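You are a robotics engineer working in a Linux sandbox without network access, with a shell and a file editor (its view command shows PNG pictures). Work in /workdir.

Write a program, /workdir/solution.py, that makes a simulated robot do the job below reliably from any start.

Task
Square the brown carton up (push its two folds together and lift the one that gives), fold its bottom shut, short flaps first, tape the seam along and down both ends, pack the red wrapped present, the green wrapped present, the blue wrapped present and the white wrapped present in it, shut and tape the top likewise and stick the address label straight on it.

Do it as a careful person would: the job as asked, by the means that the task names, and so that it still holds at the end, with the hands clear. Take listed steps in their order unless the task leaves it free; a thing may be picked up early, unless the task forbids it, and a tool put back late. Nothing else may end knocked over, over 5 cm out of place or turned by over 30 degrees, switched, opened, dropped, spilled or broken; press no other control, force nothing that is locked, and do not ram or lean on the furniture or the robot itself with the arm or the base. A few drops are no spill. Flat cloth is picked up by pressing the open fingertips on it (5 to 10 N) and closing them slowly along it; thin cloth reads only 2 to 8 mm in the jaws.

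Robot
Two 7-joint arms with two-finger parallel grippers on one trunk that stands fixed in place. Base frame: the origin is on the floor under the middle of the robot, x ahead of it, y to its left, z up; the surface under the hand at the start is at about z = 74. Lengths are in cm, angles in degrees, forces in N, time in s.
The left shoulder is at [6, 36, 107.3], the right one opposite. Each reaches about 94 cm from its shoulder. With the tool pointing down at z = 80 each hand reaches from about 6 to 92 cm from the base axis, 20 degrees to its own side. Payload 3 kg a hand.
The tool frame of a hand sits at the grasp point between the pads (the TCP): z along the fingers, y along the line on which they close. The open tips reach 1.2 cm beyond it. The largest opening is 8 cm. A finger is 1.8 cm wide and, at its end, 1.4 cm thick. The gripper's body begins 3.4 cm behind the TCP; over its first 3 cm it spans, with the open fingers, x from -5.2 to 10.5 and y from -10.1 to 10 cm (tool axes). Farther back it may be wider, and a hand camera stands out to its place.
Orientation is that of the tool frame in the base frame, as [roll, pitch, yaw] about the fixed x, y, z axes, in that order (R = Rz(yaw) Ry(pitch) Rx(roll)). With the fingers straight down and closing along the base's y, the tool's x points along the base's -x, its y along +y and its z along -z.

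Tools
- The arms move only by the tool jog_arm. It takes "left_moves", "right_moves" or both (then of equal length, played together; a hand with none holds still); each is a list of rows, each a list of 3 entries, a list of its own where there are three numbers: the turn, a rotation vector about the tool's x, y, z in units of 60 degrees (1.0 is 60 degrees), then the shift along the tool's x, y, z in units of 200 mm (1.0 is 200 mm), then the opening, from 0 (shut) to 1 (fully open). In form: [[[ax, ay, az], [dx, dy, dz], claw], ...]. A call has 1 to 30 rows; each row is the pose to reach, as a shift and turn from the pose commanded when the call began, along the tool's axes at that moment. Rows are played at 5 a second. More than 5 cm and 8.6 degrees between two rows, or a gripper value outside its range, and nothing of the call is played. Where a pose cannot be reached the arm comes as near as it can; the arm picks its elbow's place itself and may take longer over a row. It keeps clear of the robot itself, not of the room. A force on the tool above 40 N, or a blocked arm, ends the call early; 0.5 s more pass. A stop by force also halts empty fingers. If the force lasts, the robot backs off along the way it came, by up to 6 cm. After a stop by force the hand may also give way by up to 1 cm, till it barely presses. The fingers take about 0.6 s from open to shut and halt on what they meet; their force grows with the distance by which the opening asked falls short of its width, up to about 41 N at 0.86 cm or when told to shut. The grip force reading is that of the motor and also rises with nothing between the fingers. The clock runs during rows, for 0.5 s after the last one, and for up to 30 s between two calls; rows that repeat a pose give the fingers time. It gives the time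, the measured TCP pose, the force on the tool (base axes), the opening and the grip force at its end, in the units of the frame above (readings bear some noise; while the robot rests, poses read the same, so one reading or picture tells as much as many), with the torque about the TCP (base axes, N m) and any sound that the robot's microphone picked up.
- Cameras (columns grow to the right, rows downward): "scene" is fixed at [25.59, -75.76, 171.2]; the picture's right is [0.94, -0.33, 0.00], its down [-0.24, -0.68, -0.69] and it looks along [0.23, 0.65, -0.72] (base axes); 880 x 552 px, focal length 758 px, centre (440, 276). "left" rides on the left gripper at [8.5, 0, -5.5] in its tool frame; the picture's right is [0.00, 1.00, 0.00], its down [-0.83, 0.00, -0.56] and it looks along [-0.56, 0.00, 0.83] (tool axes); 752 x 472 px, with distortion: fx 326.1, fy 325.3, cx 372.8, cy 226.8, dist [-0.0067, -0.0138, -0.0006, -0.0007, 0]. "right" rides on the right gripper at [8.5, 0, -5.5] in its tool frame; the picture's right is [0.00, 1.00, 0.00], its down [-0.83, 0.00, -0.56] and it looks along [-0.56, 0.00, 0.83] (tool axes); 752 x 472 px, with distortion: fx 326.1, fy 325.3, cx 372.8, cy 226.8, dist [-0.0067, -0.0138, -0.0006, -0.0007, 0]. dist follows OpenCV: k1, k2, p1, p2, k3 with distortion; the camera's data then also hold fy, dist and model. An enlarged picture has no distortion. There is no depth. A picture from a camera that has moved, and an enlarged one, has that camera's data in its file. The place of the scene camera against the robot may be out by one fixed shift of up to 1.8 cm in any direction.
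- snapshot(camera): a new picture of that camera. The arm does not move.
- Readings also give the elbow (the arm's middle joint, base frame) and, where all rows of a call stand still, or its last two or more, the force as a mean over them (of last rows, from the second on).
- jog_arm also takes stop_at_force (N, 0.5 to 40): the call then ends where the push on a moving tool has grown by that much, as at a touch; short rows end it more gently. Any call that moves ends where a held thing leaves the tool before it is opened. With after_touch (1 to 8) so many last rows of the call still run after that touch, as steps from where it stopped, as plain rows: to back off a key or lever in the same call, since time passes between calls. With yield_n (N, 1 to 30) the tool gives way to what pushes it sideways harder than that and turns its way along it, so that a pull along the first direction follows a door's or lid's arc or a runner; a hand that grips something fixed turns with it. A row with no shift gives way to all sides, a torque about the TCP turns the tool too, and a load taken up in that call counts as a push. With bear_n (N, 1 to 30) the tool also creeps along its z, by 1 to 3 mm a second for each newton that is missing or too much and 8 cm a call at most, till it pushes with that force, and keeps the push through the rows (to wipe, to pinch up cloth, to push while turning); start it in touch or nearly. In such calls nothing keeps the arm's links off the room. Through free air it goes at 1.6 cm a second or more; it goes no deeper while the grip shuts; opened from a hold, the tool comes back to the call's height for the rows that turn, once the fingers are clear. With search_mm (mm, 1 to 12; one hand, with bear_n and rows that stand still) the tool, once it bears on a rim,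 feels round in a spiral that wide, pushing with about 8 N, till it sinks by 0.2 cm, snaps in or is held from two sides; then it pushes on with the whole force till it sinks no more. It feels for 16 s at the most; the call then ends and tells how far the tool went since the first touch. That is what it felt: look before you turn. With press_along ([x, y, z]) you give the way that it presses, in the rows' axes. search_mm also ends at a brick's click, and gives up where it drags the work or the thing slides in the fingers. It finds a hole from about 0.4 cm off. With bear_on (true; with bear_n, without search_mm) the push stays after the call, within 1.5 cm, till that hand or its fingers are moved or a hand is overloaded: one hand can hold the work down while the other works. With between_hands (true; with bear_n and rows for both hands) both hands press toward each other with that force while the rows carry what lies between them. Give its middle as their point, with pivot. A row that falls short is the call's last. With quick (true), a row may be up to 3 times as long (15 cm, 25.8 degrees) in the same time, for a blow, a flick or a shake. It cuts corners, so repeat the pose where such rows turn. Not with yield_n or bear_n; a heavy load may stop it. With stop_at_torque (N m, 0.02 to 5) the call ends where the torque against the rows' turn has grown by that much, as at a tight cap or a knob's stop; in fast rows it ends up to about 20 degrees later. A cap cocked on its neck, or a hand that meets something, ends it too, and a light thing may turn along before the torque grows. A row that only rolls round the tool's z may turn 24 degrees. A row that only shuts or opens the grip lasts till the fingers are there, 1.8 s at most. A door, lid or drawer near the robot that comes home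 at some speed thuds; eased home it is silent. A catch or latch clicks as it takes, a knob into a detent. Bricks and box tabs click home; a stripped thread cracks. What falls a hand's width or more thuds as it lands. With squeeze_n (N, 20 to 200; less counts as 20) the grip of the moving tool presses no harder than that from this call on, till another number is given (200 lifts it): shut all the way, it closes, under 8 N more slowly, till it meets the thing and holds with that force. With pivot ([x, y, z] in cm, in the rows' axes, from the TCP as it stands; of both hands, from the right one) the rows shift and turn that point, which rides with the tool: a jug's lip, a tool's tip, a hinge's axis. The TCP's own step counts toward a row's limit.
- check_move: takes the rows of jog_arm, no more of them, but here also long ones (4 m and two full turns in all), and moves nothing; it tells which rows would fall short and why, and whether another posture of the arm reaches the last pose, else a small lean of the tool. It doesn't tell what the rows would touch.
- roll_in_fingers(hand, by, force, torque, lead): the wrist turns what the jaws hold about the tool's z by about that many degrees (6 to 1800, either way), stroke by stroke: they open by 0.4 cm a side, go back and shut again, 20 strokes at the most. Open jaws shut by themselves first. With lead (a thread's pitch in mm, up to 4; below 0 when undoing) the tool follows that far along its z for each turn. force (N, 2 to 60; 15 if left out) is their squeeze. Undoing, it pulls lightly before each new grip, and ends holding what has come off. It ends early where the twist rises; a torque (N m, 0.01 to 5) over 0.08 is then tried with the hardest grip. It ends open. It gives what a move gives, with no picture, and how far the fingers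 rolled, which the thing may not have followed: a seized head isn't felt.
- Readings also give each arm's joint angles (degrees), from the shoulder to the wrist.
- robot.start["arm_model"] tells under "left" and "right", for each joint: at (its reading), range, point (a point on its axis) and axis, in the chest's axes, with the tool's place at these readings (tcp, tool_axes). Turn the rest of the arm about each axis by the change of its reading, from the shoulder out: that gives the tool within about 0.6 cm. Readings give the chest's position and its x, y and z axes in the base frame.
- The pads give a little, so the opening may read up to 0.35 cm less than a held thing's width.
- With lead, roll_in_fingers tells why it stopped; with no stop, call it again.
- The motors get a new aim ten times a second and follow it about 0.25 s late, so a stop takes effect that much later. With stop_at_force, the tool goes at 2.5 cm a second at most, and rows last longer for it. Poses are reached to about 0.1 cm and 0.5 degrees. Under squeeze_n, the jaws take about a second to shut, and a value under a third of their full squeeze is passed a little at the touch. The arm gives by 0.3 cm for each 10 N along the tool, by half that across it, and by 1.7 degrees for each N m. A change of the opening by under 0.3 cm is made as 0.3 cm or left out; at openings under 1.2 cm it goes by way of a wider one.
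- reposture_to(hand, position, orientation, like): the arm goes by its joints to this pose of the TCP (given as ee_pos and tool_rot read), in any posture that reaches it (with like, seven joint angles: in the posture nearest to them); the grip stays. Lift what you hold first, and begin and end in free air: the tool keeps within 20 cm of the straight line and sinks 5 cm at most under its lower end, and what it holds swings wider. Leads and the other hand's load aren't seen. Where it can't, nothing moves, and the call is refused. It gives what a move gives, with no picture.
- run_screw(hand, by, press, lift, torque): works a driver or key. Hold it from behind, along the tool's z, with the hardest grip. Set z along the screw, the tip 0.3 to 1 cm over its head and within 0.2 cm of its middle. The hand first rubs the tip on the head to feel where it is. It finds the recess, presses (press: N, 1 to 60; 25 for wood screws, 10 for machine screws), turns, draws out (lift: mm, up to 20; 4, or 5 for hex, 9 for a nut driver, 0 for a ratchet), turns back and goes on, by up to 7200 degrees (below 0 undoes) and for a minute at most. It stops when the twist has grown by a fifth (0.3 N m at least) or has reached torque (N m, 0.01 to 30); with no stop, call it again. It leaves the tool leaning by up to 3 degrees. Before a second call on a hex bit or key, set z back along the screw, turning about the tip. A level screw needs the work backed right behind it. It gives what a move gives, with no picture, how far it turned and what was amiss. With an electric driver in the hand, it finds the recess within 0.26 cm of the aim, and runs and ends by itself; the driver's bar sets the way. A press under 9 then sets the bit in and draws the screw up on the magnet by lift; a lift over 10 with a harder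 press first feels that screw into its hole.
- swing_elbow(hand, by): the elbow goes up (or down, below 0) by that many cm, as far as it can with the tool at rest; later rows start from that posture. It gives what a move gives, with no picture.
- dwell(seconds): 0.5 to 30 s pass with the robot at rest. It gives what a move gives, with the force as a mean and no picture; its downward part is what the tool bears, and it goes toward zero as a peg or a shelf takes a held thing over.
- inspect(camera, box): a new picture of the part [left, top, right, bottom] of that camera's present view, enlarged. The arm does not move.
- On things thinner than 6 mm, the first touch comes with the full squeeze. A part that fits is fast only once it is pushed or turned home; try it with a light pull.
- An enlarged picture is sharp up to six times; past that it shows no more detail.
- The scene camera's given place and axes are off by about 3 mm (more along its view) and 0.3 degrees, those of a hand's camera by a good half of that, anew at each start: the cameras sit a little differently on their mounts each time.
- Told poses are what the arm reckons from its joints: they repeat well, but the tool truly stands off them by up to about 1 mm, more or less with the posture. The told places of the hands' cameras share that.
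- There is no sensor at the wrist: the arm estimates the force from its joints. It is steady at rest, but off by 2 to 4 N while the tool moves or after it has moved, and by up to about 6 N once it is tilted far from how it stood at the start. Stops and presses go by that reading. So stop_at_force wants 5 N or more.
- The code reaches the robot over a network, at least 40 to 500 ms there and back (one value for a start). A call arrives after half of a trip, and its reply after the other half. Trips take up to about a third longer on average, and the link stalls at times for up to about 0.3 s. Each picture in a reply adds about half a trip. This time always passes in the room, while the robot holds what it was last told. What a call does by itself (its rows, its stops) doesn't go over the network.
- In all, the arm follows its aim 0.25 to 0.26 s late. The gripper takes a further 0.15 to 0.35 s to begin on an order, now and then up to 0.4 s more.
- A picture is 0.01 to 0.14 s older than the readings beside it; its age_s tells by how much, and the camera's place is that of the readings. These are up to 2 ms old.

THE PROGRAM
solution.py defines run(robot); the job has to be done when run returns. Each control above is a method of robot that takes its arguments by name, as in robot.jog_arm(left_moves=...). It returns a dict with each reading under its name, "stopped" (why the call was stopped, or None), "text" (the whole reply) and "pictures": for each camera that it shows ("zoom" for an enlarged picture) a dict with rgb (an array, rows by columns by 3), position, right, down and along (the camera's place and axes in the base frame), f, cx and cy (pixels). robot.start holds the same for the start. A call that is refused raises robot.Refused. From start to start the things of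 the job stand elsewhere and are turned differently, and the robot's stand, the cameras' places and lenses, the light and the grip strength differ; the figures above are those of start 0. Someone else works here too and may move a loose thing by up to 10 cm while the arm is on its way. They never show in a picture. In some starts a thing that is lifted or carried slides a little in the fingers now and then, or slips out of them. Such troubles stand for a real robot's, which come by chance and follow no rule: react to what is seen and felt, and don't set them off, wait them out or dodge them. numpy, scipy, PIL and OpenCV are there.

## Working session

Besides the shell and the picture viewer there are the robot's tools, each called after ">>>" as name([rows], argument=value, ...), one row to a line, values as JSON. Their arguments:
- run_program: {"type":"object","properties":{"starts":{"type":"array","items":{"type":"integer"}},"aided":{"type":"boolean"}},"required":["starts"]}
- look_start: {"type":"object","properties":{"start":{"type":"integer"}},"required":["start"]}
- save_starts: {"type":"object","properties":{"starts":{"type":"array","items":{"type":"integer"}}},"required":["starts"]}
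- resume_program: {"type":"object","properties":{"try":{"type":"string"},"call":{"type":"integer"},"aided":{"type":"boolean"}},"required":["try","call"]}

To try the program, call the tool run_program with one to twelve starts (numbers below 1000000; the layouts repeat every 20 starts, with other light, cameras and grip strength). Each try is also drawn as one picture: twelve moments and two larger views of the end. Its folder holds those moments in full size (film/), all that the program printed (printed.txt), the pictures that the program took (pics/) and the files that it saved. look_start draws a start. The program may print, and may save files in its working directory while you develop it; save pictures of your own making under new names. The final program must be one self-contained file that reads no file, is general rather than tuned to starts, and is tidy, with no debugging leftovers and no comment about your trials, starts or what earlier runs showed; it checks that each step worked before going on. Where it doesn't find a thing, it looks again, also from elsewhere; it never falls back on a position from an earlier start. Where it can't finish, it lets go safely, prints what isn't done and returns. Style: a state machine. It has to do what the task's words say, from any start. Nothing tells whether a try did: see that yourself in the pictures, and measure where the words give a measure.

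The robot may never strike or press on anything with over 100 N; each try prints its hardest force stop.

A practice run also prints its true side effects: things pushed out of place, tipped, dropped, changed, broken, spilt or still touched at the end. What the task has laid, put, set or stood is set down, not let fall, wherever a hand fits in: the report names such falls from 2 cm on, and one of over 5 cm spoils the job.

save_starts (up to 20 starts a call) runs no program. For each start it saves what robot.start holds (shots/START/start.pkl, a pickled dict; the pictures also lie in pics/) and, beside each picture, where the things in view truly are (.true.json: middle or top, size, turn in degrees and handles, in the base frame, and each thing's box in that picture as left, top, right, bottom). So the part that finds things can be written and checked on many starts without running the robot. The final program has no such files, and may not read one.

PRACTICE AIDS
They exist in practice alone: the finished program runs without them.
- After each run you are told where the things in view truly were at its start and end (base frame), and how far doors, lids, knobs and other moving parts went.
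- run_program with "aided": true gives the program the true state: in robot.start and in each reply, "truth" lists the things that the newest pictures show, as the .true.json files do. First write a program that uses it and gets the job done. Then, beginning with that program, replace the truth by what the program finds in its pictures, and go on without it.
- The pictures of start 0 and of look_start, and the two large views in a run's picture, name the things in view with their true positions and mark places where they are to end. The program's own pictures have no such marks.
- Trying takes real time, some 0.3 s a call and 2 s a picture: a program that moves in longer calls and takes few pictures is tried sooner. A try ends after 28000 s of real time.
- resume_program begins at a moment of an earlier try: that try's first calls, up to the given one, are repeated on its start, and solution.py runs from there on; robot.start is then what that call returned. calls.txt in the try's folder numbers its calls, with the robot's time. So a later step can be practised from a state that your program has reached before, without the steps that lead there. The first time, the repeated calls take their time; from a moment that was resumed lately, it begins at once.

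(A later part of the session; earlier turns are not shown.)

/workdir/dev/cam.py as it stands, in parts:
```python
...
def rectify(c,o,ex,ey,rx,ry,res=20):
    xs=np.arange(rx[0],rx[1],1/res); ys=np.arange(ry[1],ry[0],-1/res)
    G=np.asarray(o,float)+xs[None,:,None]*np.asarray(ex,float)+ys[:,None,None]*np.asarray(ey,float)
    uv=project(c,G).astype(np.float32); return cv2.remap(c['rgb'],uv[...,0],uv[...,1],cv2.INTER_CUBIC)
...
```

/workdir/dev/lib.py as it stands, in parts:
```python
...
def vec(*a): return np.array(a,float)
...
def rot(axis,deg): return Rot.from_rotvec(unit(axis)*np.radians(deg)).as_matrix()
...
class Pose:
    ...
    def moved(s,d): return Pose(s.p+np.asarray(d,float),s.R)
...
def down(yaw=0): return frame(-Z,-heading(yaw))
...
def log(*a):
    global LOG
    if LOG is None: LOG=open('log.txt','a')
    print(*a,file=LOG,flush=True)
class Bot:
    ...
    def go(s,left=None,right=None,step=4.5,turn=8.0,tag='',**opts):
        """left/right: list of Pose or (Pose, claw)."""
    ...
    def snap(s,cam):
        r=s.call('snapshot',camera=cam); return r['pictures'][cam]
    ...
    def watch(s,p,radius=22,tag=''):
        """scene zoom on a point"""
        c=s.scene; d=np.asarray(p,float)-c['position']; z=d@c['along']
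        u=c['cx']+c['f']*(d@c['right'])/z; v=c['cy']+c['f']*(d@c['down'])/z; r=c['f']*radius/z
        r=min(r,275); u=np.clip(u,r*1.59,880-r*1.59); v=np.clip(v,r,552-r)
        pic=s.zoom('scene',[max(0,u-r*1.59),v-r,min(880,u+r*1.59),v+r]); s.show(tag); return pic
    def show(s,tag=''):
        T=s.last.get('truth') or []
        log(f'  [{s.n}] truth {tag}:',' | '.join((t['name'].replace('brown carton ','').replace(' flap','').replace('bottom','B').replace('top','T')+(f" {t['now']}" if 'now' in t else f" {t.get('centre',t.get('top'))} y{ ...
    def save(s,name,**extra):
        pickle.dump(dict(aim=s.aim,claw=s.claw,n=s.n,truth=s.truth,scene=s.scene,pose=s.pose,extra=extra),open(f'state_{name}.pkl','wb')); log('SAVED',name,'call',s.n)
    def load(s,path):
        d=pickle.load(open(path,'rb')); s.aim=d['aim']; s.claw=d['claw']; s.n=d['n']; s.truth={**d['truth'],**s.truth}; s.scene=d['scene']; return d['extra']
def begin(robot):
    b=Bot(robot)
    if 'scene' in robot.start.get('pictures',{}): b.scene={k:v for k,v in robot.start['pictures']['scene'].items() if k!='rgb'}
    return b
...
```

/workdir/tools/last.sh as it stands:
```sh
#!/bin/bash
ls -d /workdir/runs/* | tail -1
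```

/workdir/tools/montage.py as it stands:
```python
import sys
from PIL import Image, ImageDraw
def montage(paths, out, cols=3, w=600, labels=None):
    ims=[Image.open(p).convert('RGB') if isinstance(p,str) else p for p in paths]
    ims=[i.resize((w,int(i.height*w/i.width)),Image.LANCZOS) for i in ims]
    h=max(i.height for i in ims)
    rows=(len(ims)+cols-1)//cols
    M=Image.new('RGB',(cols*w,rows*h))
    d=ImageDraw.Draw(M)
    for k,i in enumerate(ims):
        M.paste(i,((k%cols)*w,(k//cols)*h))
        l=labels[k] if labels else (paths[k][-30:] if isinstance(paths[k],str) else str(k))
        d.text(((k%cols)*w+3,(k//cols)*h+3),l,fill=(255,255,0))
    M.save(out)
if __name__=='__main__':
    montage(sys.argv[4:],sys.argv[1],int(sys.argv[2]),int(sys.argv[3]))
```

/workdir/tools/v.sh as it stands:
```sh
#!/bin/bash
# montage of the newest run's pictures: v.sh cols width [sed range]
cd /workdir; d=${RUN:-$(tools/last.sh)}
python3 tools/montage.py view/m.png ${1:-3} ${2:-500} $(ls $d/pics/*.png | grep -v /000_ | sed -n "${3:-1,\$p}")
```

View /workdir/view/m.png

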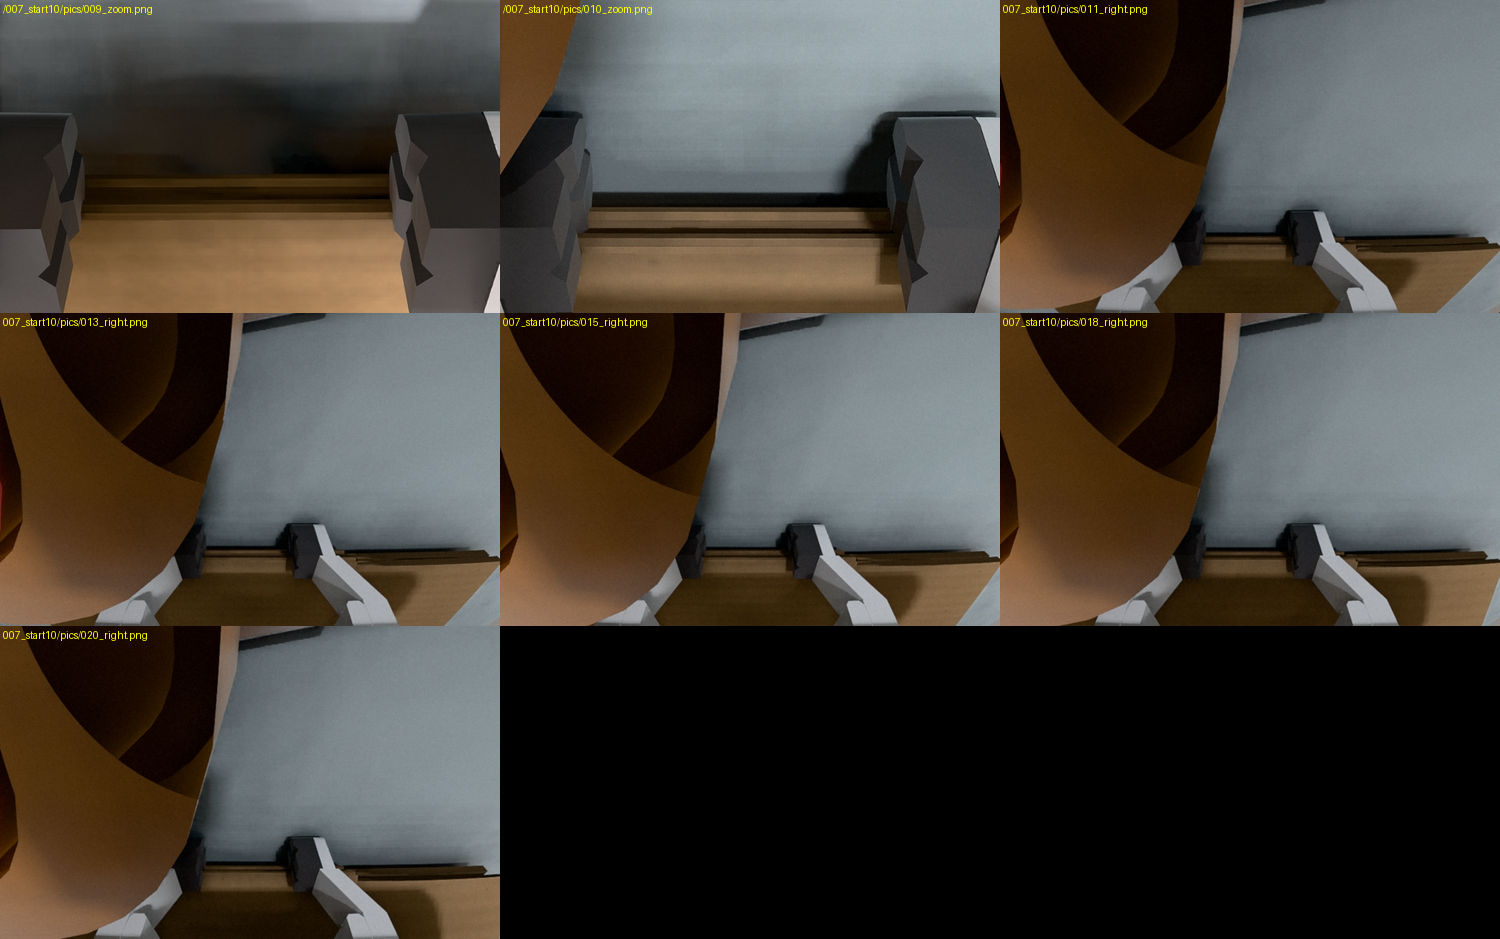

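```bash
cd /workdir; cat > solution.py <<'E'
import sys; sys.path.insert(0,'/workdir/dev')
from lib import *
def run(robot):
    b=begin(robot); b.load('/workdir/runs/007_start10/state_b.pkl')
    x=61.5
    L0,R0=b.pose['left'],b.pose['right']
    tip=vec(-0.9,0,0.5)
    A0,C0=L0@tip,R0@tip
    log(A0,C0)
    B=vec(x,-16.7,74.35)
    def AC(th,psi):
        a=np.radians(th-psi); p=np.radians(psi)
        return B+22*vec(0,np.cos(a),np.sin(a)), B+15*vec(0,-np.cos(p),np.sin(p))
    a,c=AC(37.5,0); dA=A0-a; dC=C0-c; log(dA,dC)
    def hands(th,psi,tilt):
        a,c=AC(th,psi)
        RL=rot(X,-tilt)@down(-90); RR=rot(X,tilt)@down(90)
        return Pose(a+dA-RL@tip,RL),Pose(c+dC-RR@tip,RR)
    def path(s0,s1,n=10):
        H=[hands(*(np.array(s0)+(np.array(s1)-np.array(s0))*f)) for f in np.linspace(0,1,n+1)[1:]]
        return b.go(left=[h[0] for h in H],right=[h[1] for h in H])
    S=[(37.5,0,0),(60,25,10),(90,40,20)]
    for s0,s1 in zip(S,S[1:]):
        path(s0,s1); b.watch([x,-13,85],30,tag=str(s1))
    b.save('c')
    S=[(90,40,20),(80,35,20),(70,25,20),(60,15,20)]
    for s0,s1 in zip(S,S[1:]):
        path(s0,s1,5); b.watch([x,-13,85],30,tag=str(s1))
E
```

```text
(no output)
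```

>>> resume_program(try="007_start10", call=17, aided=true)

```text
start 10: the program ran to its end; ended at 32 s after 10 calls; force stops 0; side effects: parcel is still touched; parcel right is still touched; parcel left is still touched; picture: runs/008_start10/film.png
truly, at the start (base frame, cm): brown carton middle [61.5, -6.0, 74.2], turned -90.0 degrees; wrapped present middle [60.8, 24.4, 76.5], turned -83.0 degrees; brown carton inside top [57.0, -6.0, 81.8], turned -90.0 degrees; wrapped present middle [61.4, 14.4, 76.7], turned -90.0 degrees; wrapped present middle [52.4, 23.8, 76.2], turned -88.0 degrees; wrapped present middle [53.0, 13.8, 76.4], turned -81.0 degrees; address label middle [75.4, 19.5, 81.5], turned -90.0 degrees; brown carton back bottom flap middle [52.6, -21.0, 75.1], turned to 0.0 degrees (shut 90.0, open 0.0); brown carton front bottom flap middle [52.6, -6.0, 74.2], turned to 0.0 degrees (shut 90.0, open 0.0); brown carton right bottom flap middle [53.0, -24.5, 74.4], turned to -0.0 degrees (shut 90.0, open 0.0); brown carton left bottom flap middle [53.0, -2.5, 74.8], turned to 0.0 degrees (shut 90.0, open 0.0); brown carton back wall middle [61.5, -21.0, 75.1], turned to 178.0 degrees (shut 90.0, open 0.0); present board middle [56.9, 19.1, 74.4], turned -86.0 degrees; brown carton right wall middle [61.5, -24.5, 74.4], turned to 2.0 degrees (shut 90.0, open 0.0); brown carton left wall middle [61.5, -2.5, 74.8], turned to 2.0 degrees (shut 90.0, open 0.0); brown carton back top flap middle [70.4, -21.0, 75.1], turned to 0.0 degrees (shut 90.0, open 0.0)
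truly, at the end (base frame, cm): brown carton middle [61.6, -8.6, 81.6], turned -90.0 degrees; wrapped present middle [60.8, 24.4, 76.5], turned -83.0 degrees; brown carton inside top [57.1, -13.8, 87.3], turned -90.0 degrees; wrapped present middle [61.4, 14.4, 76.7], turned -90.0 degrees; wrapped present middle [52.4, 23.8, 76.2], turned -88.0 degrees; wrapped present middle [53.0, 13.8, 76.4], turned -81.0 degrees; address label middle [75.4, 19.5, 81.5], turned -90.0 degrees; brown carton left wall middle [61.6, -7.8, 91.6], turned to 59.8 degrees (shut 90.0, open 0.0); brown carton right wall middle [61.5, -24.0, 76.3], turned to 59.8 degrees (shut 90.0, open 0.0); red tape gun middle [63.5, -43.1, 76.9], turned 9.0 degrees; brown carton back wall middle [61.5, -23.2, 86.3], turned to 120.2 degrees (shut 90.0, open 0.0); brown carton left top flap middle [70.1, -7.8, 91.6], turned to -0.0 degrees (shut 90.0, open 0.0); brown carton left bottom flap middle [53.1, -7.7, 91.6], turned to -0.0 degrees (shut 90.0, open 0.0); brown carton right bottom flap middle [53.0, -23.9, 76.3], turned to -0.0 degrees (shut 90.0, open 0.0); brown carton right top flap middle [70.0, -24.0, 76.3], turned to 0.0 degrees (shut 90.0, open 0.0); brown carton back bottom flap middle [52.6, -23.1, 86.3], turned to -0.0 degrees (shut 90.0, open 0.0)
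truly, parts that move: brown carton back bottom flap turns from 90 (shut) to 0 (open) degrees: 0 at the start, 0 to 0 on the way, -0 at the end; brown carton front bottom flap turns from 90 (shut) to 0 (open) degrees: 0 at the start, 0 to 0 on the way, 0 at the end; brown carton right bottom flap turns from 90 (shut) to 0 (open) degrees: -0 at the start, -0 to -0 on the way, -0 at the end; brown carton left bottom flap turns from 90 (shut) to 0 (open) degrees: 0 at the start, 0 to 0 on the way, -0 at the end; brown carton back wall turns from 90 (shut) to 0 (open) degrees: 178 at the start, 89.7 to 178 on the way, 120.2 at the end; brown carton right wall turns from 90 (shut) to 0 (open) degrees: 2 at the start, 2 to 90.3 on the way, 59.8 at the end; brown carton left wall turns from 90 (shut) to 0 (open) degrees: 2 at the start, 2 to 90.3 on the way, 59.8 at the end; brown carton back top flap turns from 90 (shut) to 0 (open) degrees: 0 at the start, 0 to 0 on the way, -0 at the end
```

```bash
cd /workdir; d=$(tools/last.sh); cat $d/log.txt; tools/v.sh 3 500
```

```text
[61.77930954  1.27439737 87.78216592] [ 61.47625861 -31.79353441  74.85372905]
[0.27930954 0.52062388 0.03941448] [-0.02374139 -0.09353441  0.50372905]
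#18 t=22.8  
    l P([61.86, 3.04, 87.31] z[0.0, -0.17, -0.99] x[0.0, 0.99, -0.17]) err [0.08, 0.22, -0.03] 0.3 F[-1.0, 2.6, 0.5] M[0.08, -0.08, 0.01] o4.02 g0.7 q[8, 32, 22, 109, -5, 36, -60]
    r P([61.53, -31.47, 81.48] z[-0.0, 0.17, -0.99] x[-0.0, -0.99, -0.17]) err [0.05, -0.11, -0.05] 0.2 F[1.2, -3.1, -3.2] M[0.03, -0.01, -0.15] o4.06 g0.2 q[-8, 27, 12, 126, 10, 28, -97]
  [19] truth (60, 25, 10): red tape gun [63.5, -43.1, 76.9] y9.0 t0 | back wall 122.4 | right wall 57.6 | left wall 57.6 | brown carton [61.6, -7.3, 80.3] y-90.0 t32
#20 t=25.6  
    l P([61.83, -0.92, 91.41] z[0.0, -0.34, -0.94] x[0.0, 0.94, -0.34]) err [0.05, 0.1, 0.01] 0.3 F[-1.7, 1.3, 0.6] M[0.14, -0.04, -0.05] o4.02 g0.4 q[3, 31, 30, 108, 4, 34, -65]
    r P([61.5, -29.4, 84.66] z[-0.0, 0.35, -0.94] x[-0.0, -0.94, -0.35]) err [0.02, -0.1, 0.0] 0.4 F[2.9, -2.1, -3.9] M[0.06, 0.15, -0.11] o4.06 g0.0 q[-17, 24, 21, 125, 22, 33, -107]
  [21] truth (90, 40, 20): back wall 89.7 | right wall 90.3 | left wall 90.3 | brown carton [61.6, -9.4, 82.4] y-90.0 t48
SAVED c call 21
#22 t=27.5  
    l P([61.83, 0.54, 90.05] z[0.0, -0.34, -0.94] x[0.0, 0.94, -0.34]) err [0.05, 0.15, -0.06] 0.3 F[-1.9, 1.3, -1.0] M[0.0, -0.15, 0.17] o4.02 g0.2 q[2, 31, 30, 110, 4, 33, -67]
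    r P([61.48, -30.15, 83.63] z[-0.0, 0.35, -0.94] x[-0.0, -0.94, -0.35]) err [0.0, -0.05, 0.01] 0.4 F[1.2, -0.7, -0.2] M[-0.08, -0.12, 0.0] o4.06 g0.1 q[-18, 26, 20, 125, 22, 32, -108]
  [23] truth (80, 35, 20): red tape gun [63.5, -43.1, 76.9] y9.0 t0 | back wall 100.0 | right wall 80.0 | left wall 80.0 | brown carton [61.7, -8.7, 81.7] y-90.0 t43
#24 t=29.4  
    l P([61.84, 0.57, 90.04] z[0.0, -0.34, -0.94] x[0.0, 0.94, -0.34]) err [0.06, 0.18, -0.07] 0.3 F[-1.1, 1.9, 2.5] M[0.15, -0.11, 0.15] o4.02 g0.2 q[2, 31, 30, 110, 4, 33, -67]
    r P([61.51, -31.46, 81.28] z[-0.0, 0.35, -0.94] x[-0.0, -0.94, -0.35]) err [0.03, -0.06, -0.08] 0.4 F[1.5, -1.8, -0.4] M[-0.05, 0.05, 0.03] o4.06 g0.3 q[-18, 29, 20, 124, 22, 30, -110]
  [25] truth (70, 25, 20): red tape gun [63.5, -43.1, 76.9] y9.0 t0 | back wall 110.0 | right wall 70.0 | left wall 70.0 | brown carton [61.6, -8.6, 81.6] y-90.0 t43
#26 t=31.3  
    l P([61.84, 0.59, 90.07] z[0.0, -0.34, -0.94] x[0.0, 0.94, -0.34]) err [0.06, 0.2, -0.04] 0.3 F[-2.0, 2.8, 3.9] M[0.15, -0.09, 0.1] o4.02 g0.9 q[2, 31, 30, 110, 5, 33, -67]
    r P([61.45, -32.34, 78.81] z[-0.0, 0.35, -0.94] x[-0.0, -0.94, -0.35]) err [-0.03, -0.04, -0.09] 0.4 F[2.1, -0.8, 0.0] M[-0.2, 0.09, 0.16] o4.06 g0.1 q[-19, 32, 20, 124, 22, 28, -112]
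  [27] truth (60, 15, 20): red tape gun [63.5, -43.1, 76.9] y9.0 t0 | back wall 120.2 | right wall 59.8 | left wall 59.8 | brown carton [61.6, -8.6, 81.6] y-90.0 t43
```

View /workdir/view/m.png

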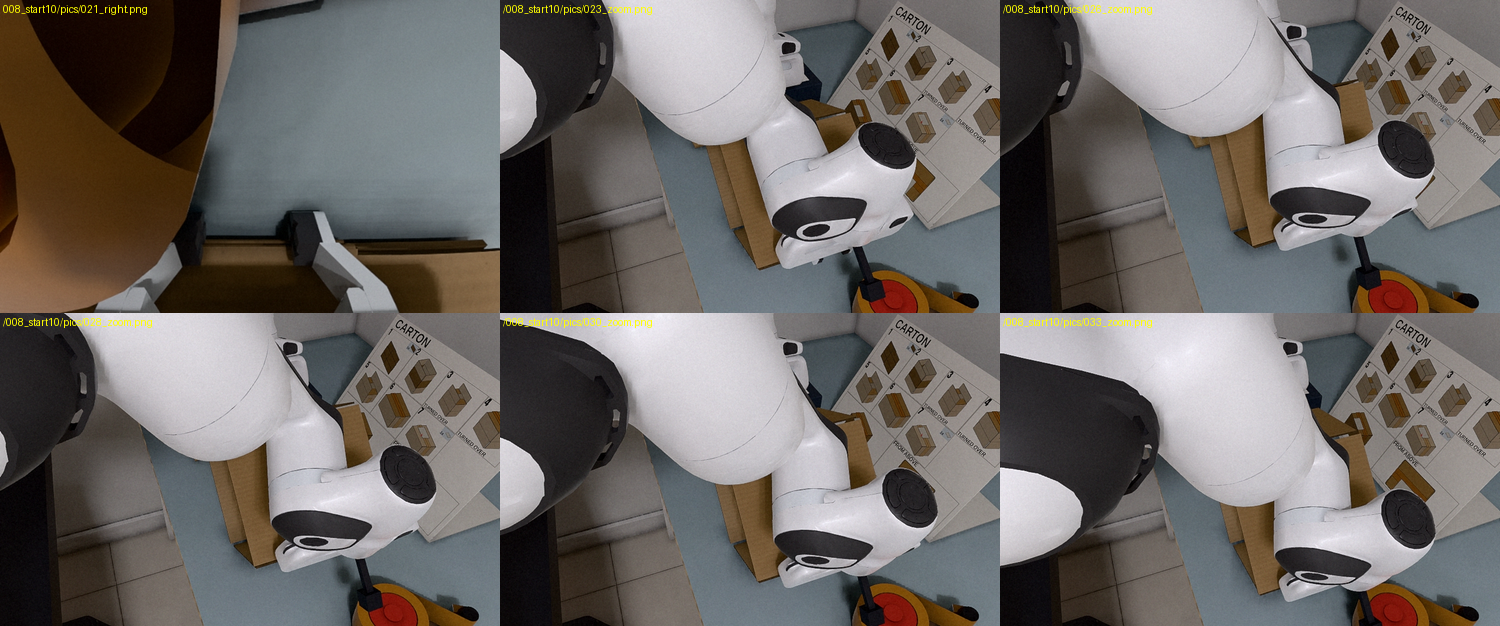

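```bash
cd /workdir; cat > solution.py <<'E'
import sys; sys.path.insert(0,'/workdir/dev')
from lib import *
def run(robot):
    b=begin(robot); b.load('/workdir/runs/008_start10/state_c.pkl')
    x=61.5
    tip=vec(-0.9,0,0.5)
    B=vec(x,-16.7,74.35)
    def AC(th,psi):
        a=np.radians(th-psi); p=np.radians(psi)
        return B+22*vec(0,np.cos(a),np.sin(a)), B+15*vec(0,-np.cos(p),np.sin(p))
    dA=vec(0.28,0.52,0.04); dC=vec(-0.02,-0.09,0.5)
    def hands(th,psi,tilt):
        a,c=AC(th,psi)
        RL=rot(X,-tilt)@down(-90); RR=rot(X,tilt)@down(90)
        return Pose(a+dA-RL@tip,RL),Pose(c+dC-RR@tip,RR)
    def path(s0,s1,n=10):
        H=[hands(*(np.array(s0)+(np.array(s1)-np.array(s0))*f)) for f in np.linspace(0,1,n+1)[1:]]
        return b.go(left=[h[0] for h in H],right=[h[1] for h in H])
    S=[(90,40,20),(115,60,32),(140,80,42),(125,68,36),(110,57,30),(95,45,25),(80,35,20),(60,15,20)]
    for s0,s1 in zip(S,S[1:]):
        path(s0,s1,6); b.snap('left'); b.show(str(s1))
    b.go(left=b.aim['left'].moved([0,6,6]),right=b.aim['right'].moved([0,-3,12]),step=1)
    b.go(left=Pose([45,15,110],down(-45)),right=Pose([40,-45,110],down(45)))
    b.snap('left'); b.show('free'); b.watch([x,-13,85],30,tag='free'); b.save('d')
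E
```

```text
(no output)
```

>>> resume_program(try="008_start10", call=21, aided=true)

```text
start 10: the program ran to its end; ended at 46 s after 18 calls; force stops 0; side effects: none; picture: runs/009_start10/film.png
truly, at the start (base frame, cm): brown carton middle [61.5, -6.0, 74.2], turned -90.0 degrees; wrapped present middle [60.8, 24.4, 76.5], turned -83.0 degrees; brown carton inside top [57.0, -6.0, 81.8], turned -90.0 degrees; wrapped present middle [61.4, 14.4, 76.7], turned -90.0 degrees; wrapped present middle [52.4, 23.8, 76.2], turned -88.0 degrees; wrapped present middle [53.0, 13.8, 76.4], turned -81.0 degrees; address label middle [75.4, 19.5, 81.5], turned -90.0 degrees; brown carton back bottom flap middle [52.6, -21.0, 75.1], turned to 0.0 degrees (shut 90.0, open 0.0); brown carton front bottom flap middle [52.6, -6.0, 74.2], turned to 0.0 degrees (shut 90.0, open 0.0); brown carton right bottom flap middle [53.0, -24.5, 74.4], turned to -0.0 degrees (shut 90.0, open 0.0); brown carton left bottom flap middle [53.0, -2.5, 74.8], turned to 0.0 degrees (shut 90.0, open 0.0); brown carton back wall middle [61.5, -21.0, 75.1], turned to 178.0 degrees (shut 90.0, open 0.0); present board middle [56.9, 19.1, 74.4], turned -86.0 degrees; brown carton right wall middle [61.5, -24.5, 74.4], turned to 2.0 degrees (shut 90.0, open 0.0); brown carton left wall middle [61.5, -2.5, 74.8], turned to 2.0 degrees (shut 90.0, open 0.0); brown carton back top flap middle [70.4, -21.0, 75.1], turned to 0.0 degrees (shut 90.0, open 0.0)
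truly, at the end (base frame, cm): brown carton middle [61.7, -5.3, 74.2], turned -90.0 degrees; wrapped present middle [60.8, 24.4, 76.5], turned -83.0 degrees; wrapped present middle [61.4, 14.4, 76.7], turned -90.0 degrees; wrapped present middle [52.4, 23.8, 76.2], turned -88.0 degrees; wrapped present middle [53.0, 13.8, 76.4], turned -81.0 degrees; address label middle [75.4, 19.5, 81.5], turned -90.0 degrees; brown carton left bottom flap middle [53.2, 2.5, 81.1], turned to 0.1 degrees (shut 90.0, open 0.0); brown carton left wall middle [61.7, 2.5, 81.1], turned to 63.1 degrees (shut 90.0, open 0.0); brown carton back bottom flap middle [52.8, -12.1, 87.9], turned to 0.1 degrees (shut 90.0, open 0.0); present board middle [56.9, 19.1, 74.4], turned -86.0 degrees; brown carton back wall middle [61.7, -12.1, 87.9], turned to 116.9 degrees (shut 90.0, open 0.0); brown carton left top flap middle [70.2, 2.5, 81.1], turned to 0.1 degrees (shut 90.0, open 0.0); brown carton right bottom flap middle [53.2, -19.9, 81.0], turned to 0.0 degrees (shut 90.0, open 0.0); brown carton front bottom flap middle [52.8, -5.3, 74.2], turned to 0.2 degrees (shut 90.0, open 0.0); red tape gun middle [63.5, -43.1, 76.9], turned 9.0 degrees; brown carton back top flap middle [70.6, -12.0, 87.9], turned to 0.1 degrees (shut 90.0, open 0.0)
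truly, parts that move: brown carton back bottom flap turns from 90 (shut) to 0 (open) degrees: 0 at the start, 0 to 0.1 on the way, 0.1 at the end; brown carton front bottom flap turns from 90 (shut) to 0 (open) degrees: 0 at the start, 0 to 0.2 on the way, 0.2 at the end; brown carton right bottom flap turns from 90 (shut) to 0 (open) degrees: -0 at the start, -0 to -0 on the way, 0 at the end; brown carton left bottom flap turns from 90 (shut) to 0 (open) degrees: 0 at the start, 0 to 0.1 on the way, 0.1 at the end; brown carton back wall turns from 90 (shut) to 0 (open) degrees: 178 at the start, 45 to 178 on the way, 116.9 at the end; brown carton right wall turns from 90 (shut) to 0 (open) degrees: 2 at the start, 2 to 135 on the way, 63.1 at the end; brown carton left wall turns from 90 (shut) to 0 (open) degrees: 2 at the start, 2 to 135 on the way, 63.1 at the end; brown carton back top flap turns from 90 (shut) to 0 (open) degrees: 0 at the start, 0 to 0.1 on the way, 0.1 at the end
```

```bash
cd /workdir; d=$(tools/last.sh); cat $d/log.txt | cut -c1-200; tools/v.sh 3 500 '3p;9,10p'
```

```text
#22 t=27.7  
    l P([61.92, -2.28, 92.34] z[0.0, -0.53, -0.85] x[0.0, 0.85, -0.53]) err [0.14, 0.25, -0.02] 0.3 F[-2.1, 2.0, -1.4] M[-0.04, 0.03, 0.17] o4.02 g0.0 q[-6, 34, 40, 110, 15, 28, -76]
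    r P([61.53, -25.41, 87.83] z[-0.0, 0.53, -0.85] x[0.01, -0.85, -0.53]) err [0.05, -0.09, 0.04] 0.4 F[0.3, -2.3, -2.0] M[-0.03, -0.21, -0.09] o4.06 g0.0 q[-23, 23, 28, 124, 35, 39, -116]
  [23] truth (115, 60, 32): red tape gun [63.5, -43.1, 76.9] y9.0 t0 | back wall 63.9 | right wall 116.1 | left wall 116.1 | brown carton [61.8, -10.2, 82.9] y-90.0 t53
#24 t=29.8  
    l P([62.16, -3.23, 93.36] z[-0.0, -0.66, -0.75] x[0.0, 0.75, -0.66]) err [0.38, 0.95, 0.15] 0.4 F[-3.1, 17.4, 6.6] M[0.4, 0.04, -0.01] o4.02 g0.4 q[-14, 38, 50, 111, 22, 25, -85]
    r P([61.63, -21.4, 89.33] z[0.0, 0.67, -0.74] x[-0.01, -0.74, -0.67]) err [0.15, -1.0, -0.06] 0.4 F[1.4, -20.9, -6.5] M[0.04, -0.16, 0.02] o4.06 g0.1 q[-26, 24, 34, 123, 46, 42, -121]
  [25] truth (140, 80, 42): red tape gun [63.5, -43.1, 76.9] y9.0 t0 | back wall 45.0 | right wall 135.0 | left wall 135.0 | brown carton [61.9, -10.4, 83.6] y-91.0 t59
#26 t=31.8  
    l P([61.88, -2.99, 92.83] z[0.0, -0.59, -0.81] x[0.0, 0.81, -0.59]) err [0.1, 0.19, 0.11] 0.3 F[-3.5, 2.6, 3.9] M[0.13, -0.22, 0.42] o4.02 g0.2 q[-9, 36, 44, 111, 18, 26, -80]
    r P([61.48, -23.54, 88.73] z[-0.0, 0.59, -0.81] x[-0.0, -0.81, -0.59]) err [0.0, -0.11, 0.1] 0.3 F[1.1, -0.5, 1.9] M[-0.18, 0.13, 0.05] o4.02 g0.0 q[-24, 23, 31, 124, 40, 40, -118]
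  [27] truth (125, 68, 36): red tape gun [63.5, -43.1, 76.9] y9.0 t0 | back wall 54.2 | right wall 125.8 | left wall 125.8 | brown carton [61.7, -10.5, 83.2] y-90.0 t56
#28 t=34.0  
    l P([61.86, -1.68, 92.0] z[0.0, -0.5, -0.87] x[-0.0, 0.87, -0.5]) err [0.08, 0.23, 0.06] 0.2 F[-3.3, 1.6, 4.3] M[0.19, -0.18, 0.19] o3.98 g0.0 q[-5, 33, 39, 111, 14, 29, -75]
    r P([61.47, -26.15, 87.49] z[0.0, 0.5, -0.86] x[0.0, -0.86, -0.5]) err [-0.01, -0.16, 0.08] 0.2 F[-0.2, -2.4, 3.5] M[-0.16, 0.07, 0.08] o4.06 g0.0 q[-22, 23, 27, 125, 33, 38, -114]
  [29] truth (110, 57, 30): red tape gun [63.5, -43.1, 76.9] y9.0 t0 | back wall 70.0 | right wall 110.0 | left wall 110.0 | brown carton [61.7, -9.8, 82.7] y-90.0 t52
#30 t=36.1  
    l P([61.85, -0.82, 91.37] z[0.0, -0.42, -0.91] x[0.0, 0.91, -0.42]) err [0.07, 0.19, 0.05] 0.2 F[-0.6, 1.4, 5.1] M[0.24, 0.11, 0.1] o4.02 g0.0 q[-1, 32, 34, 110, 9, 31, -70]
    r P([61.49, -28.61, 85.63] z[-0.0, 0.43, -0.9] x[-0.0, -0.9, -0.43]) err [0.01, -0.19, 0.1] 0.4 F[-1.6, -1.2, 2.3] M[-0.27, -0.07, 0.2] o4.06 g0.1 q[-21, 24, 24, 125, 28, 36, -112]
  [31] truth (95, 45, 25): red tape gun [63.5, -43.1, 76.9] y9.0 t0 | back wall 85.6 | right wall 94.4 | left wall 94.4 | brown carton [61.7, -9.4, 82.3] y-90.0 t49
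#32 t=38.1  
    l P([61.84, 0.61, 90.1] z[0.0, -0.34, -0.94] x[-0.0, 0.94, -0.34]) err [0.06, 0.22, -0.01] 0.2 F[-0.7, 3.1, 3.0] M[0.09, 0.01, 0.05] o4.02 g0.1 q[2, 31, 30, 110, 5, 33, -67]
    r P([61.48, -30.27, 83.62] z[-0.0, 0.35, -0.94] x[0.0, -0.94, -0.35]) err [0.0, -0.18, 0.0] 0.3 F[0.5, -1.4, 1.8] M[-0.2, 0.03, 0.13] o4.06 g0.1 q[-18, 26, 20, 125, 22, 32, -108]
  [33] truth (80, 35, 20): red tape gun [63.5, -43.1, 76.9] y9.0 t0 | back wall 101.4 | right wall 78.6 | left wall 78.6 | brown carton [61.7, -8.6, 81.7] y-90.0 t43
#34 t=40.2  
    l P([61.83, 0.57, 90.09] z[0.0, -0.34, -0.94] x[-0.0, 0.94, -0.34]) err [0.05, 0.18, -0.02] 0.2 F[-1.2, 2.9, 3.7] M[0.07, 0.02, 0.01] o4.02 g0.0 q[2, 31, 30, 110, 5, 33, -67]
    r P([61.46, -32.34, 78.88] z[-0.0, 0.35, -0.94] x[0.0, -0.94, -0.35]) err [-0.02, -0.04, -0.01] 0.4 F[1.8, -1.7, 1.7] M[-0.05, -0.06, 0.14] o4.06 g0.7 q[-19, 32, 20, 124, 21, 28, -112]
  [35] truth (60, 15, 20): red tape gun [63.5, -43.1, 76.9] y9.0 t0 | back wall 119.7 | right wall 60.3 | left wall 60.3 | brown carton [61.7, -8.6, 81.7] y-90.0 t43
#36 t=43.6  
    l P([61.81, 6.48, 96.1] z[0.0, -0.34, -0.94] x[-0.0, 0.94, -0.34]) err [0.03, 0.09, -0.01] 0.3 F[-2.8, -2.1, -1.1] M[0.11, -0.14, 0.33] o4.02 g0.0 q[-7, 21, 34, 115, 11, 39, -74]
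    r P([61.42, -35.42, 90.9] z[-0.0, 0.35, -0.94] x[0.0, -0.94, -0.35]) err [-0.06, -0.12, 0.01] 0.3 F[1.7, 0.1, -2.1] M[0.08, 0.11, 0.03] o4.06 g0.0 q[-23, 16, 20, 125, 22, 44, -110]
#37 t=45.7  
    l P([45.01, 15.04, 109.88] z[0.0, 0.0, -1.0] x[-0.71, 0.7, -0.0]) err [0.01, 0.04, -0.12] 0.4 F[0.2, 1.8, -1.1] M[-0.04, 0.03, -0.04] o4.02 g0.0 q[-6, -23, 31, 135, 13, 65, -27]
    r P([39.98, -45.18, 109.88] z[0.01, 0.0, -1.0] x[-0.71, -0.71, -0.01]) err [-0.02, -0.18, -0.12] 0.4 F[2.3, -0.1, -1.7] M[0.07, 0.19, 0.0] o4.06 g0.0 q[-31, -38, 14, 149, 10, 68, -69]
  [38] truth free: red tape gun [63.5, -43.1, 76.9] y9.0 t0 | back wall 116.9 | left wall 63.1 | brown carton [61.7, -5.3, 74.2] y-90.0 t0
  [39] truth free: red tape gun [63.5, -43.1, 76.9] y9.0 t0 | back wall 116.9 | left wall 63.1 | brown carton [61.7, -5.3, 74.2] y-90.0 t0
SAVED d call 39
```

View /workdir/view/m.png

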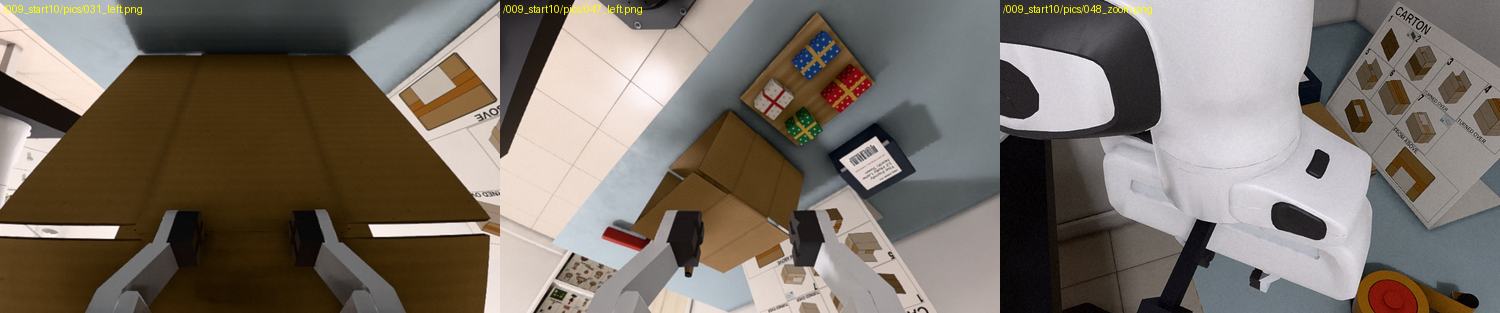

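```bash
cd /workdir; python3 - <<'E'
import sys; sys.path.insert(0,'dev'); sys.path.insert(0,'tools')
from cam import *; from lib import *; from montage import montage
ims=[]
res=3.2
for s in range(20):
    out=None
    for cam in ('scene','left','right'):
        c=load(f'shots/{s}/pics/000_{cam}.png')
        im=rectify(c,[0,0,74],-Y,X,(-60,75),(20,105),res)
        c2=dict(c); m=np.full_like(c['rgb'],255)
        if cam!='scene':
            m[305:,:]=0; m[305:,260:490]=255
            if cam=='right': m[:,640:]=0
        c2['rgb']=m
        m=rectify(c2,[0,0,74],-Y,X,(-60,75),(20,105),res)>200
        out=im if out is None else np.where(m,im,out)
    out=np.clip(out*(130/np.percentile(out,65)),0,255).astype(np.uint8)
    for x in range(20,105,20): v=int((105-x)*res); cv2.line(out,(0,v),(8,v),(255,0,0),1); cv2.putText(out,str(x),(8,v+4),0,.35,(255,0,0))
    for y in range(-60,61,20): u=int((60-y)*res); cv2.line(out,(u,262),(u,272),(255,0,0),1); cv2.putText(out,str(y),(u-8,258),0,.35,(255,0,0))
    ims.append(Image.fromarray(out))
montage(ims,'view/m2.png',4,432)
E
```

```text
(no output)
```

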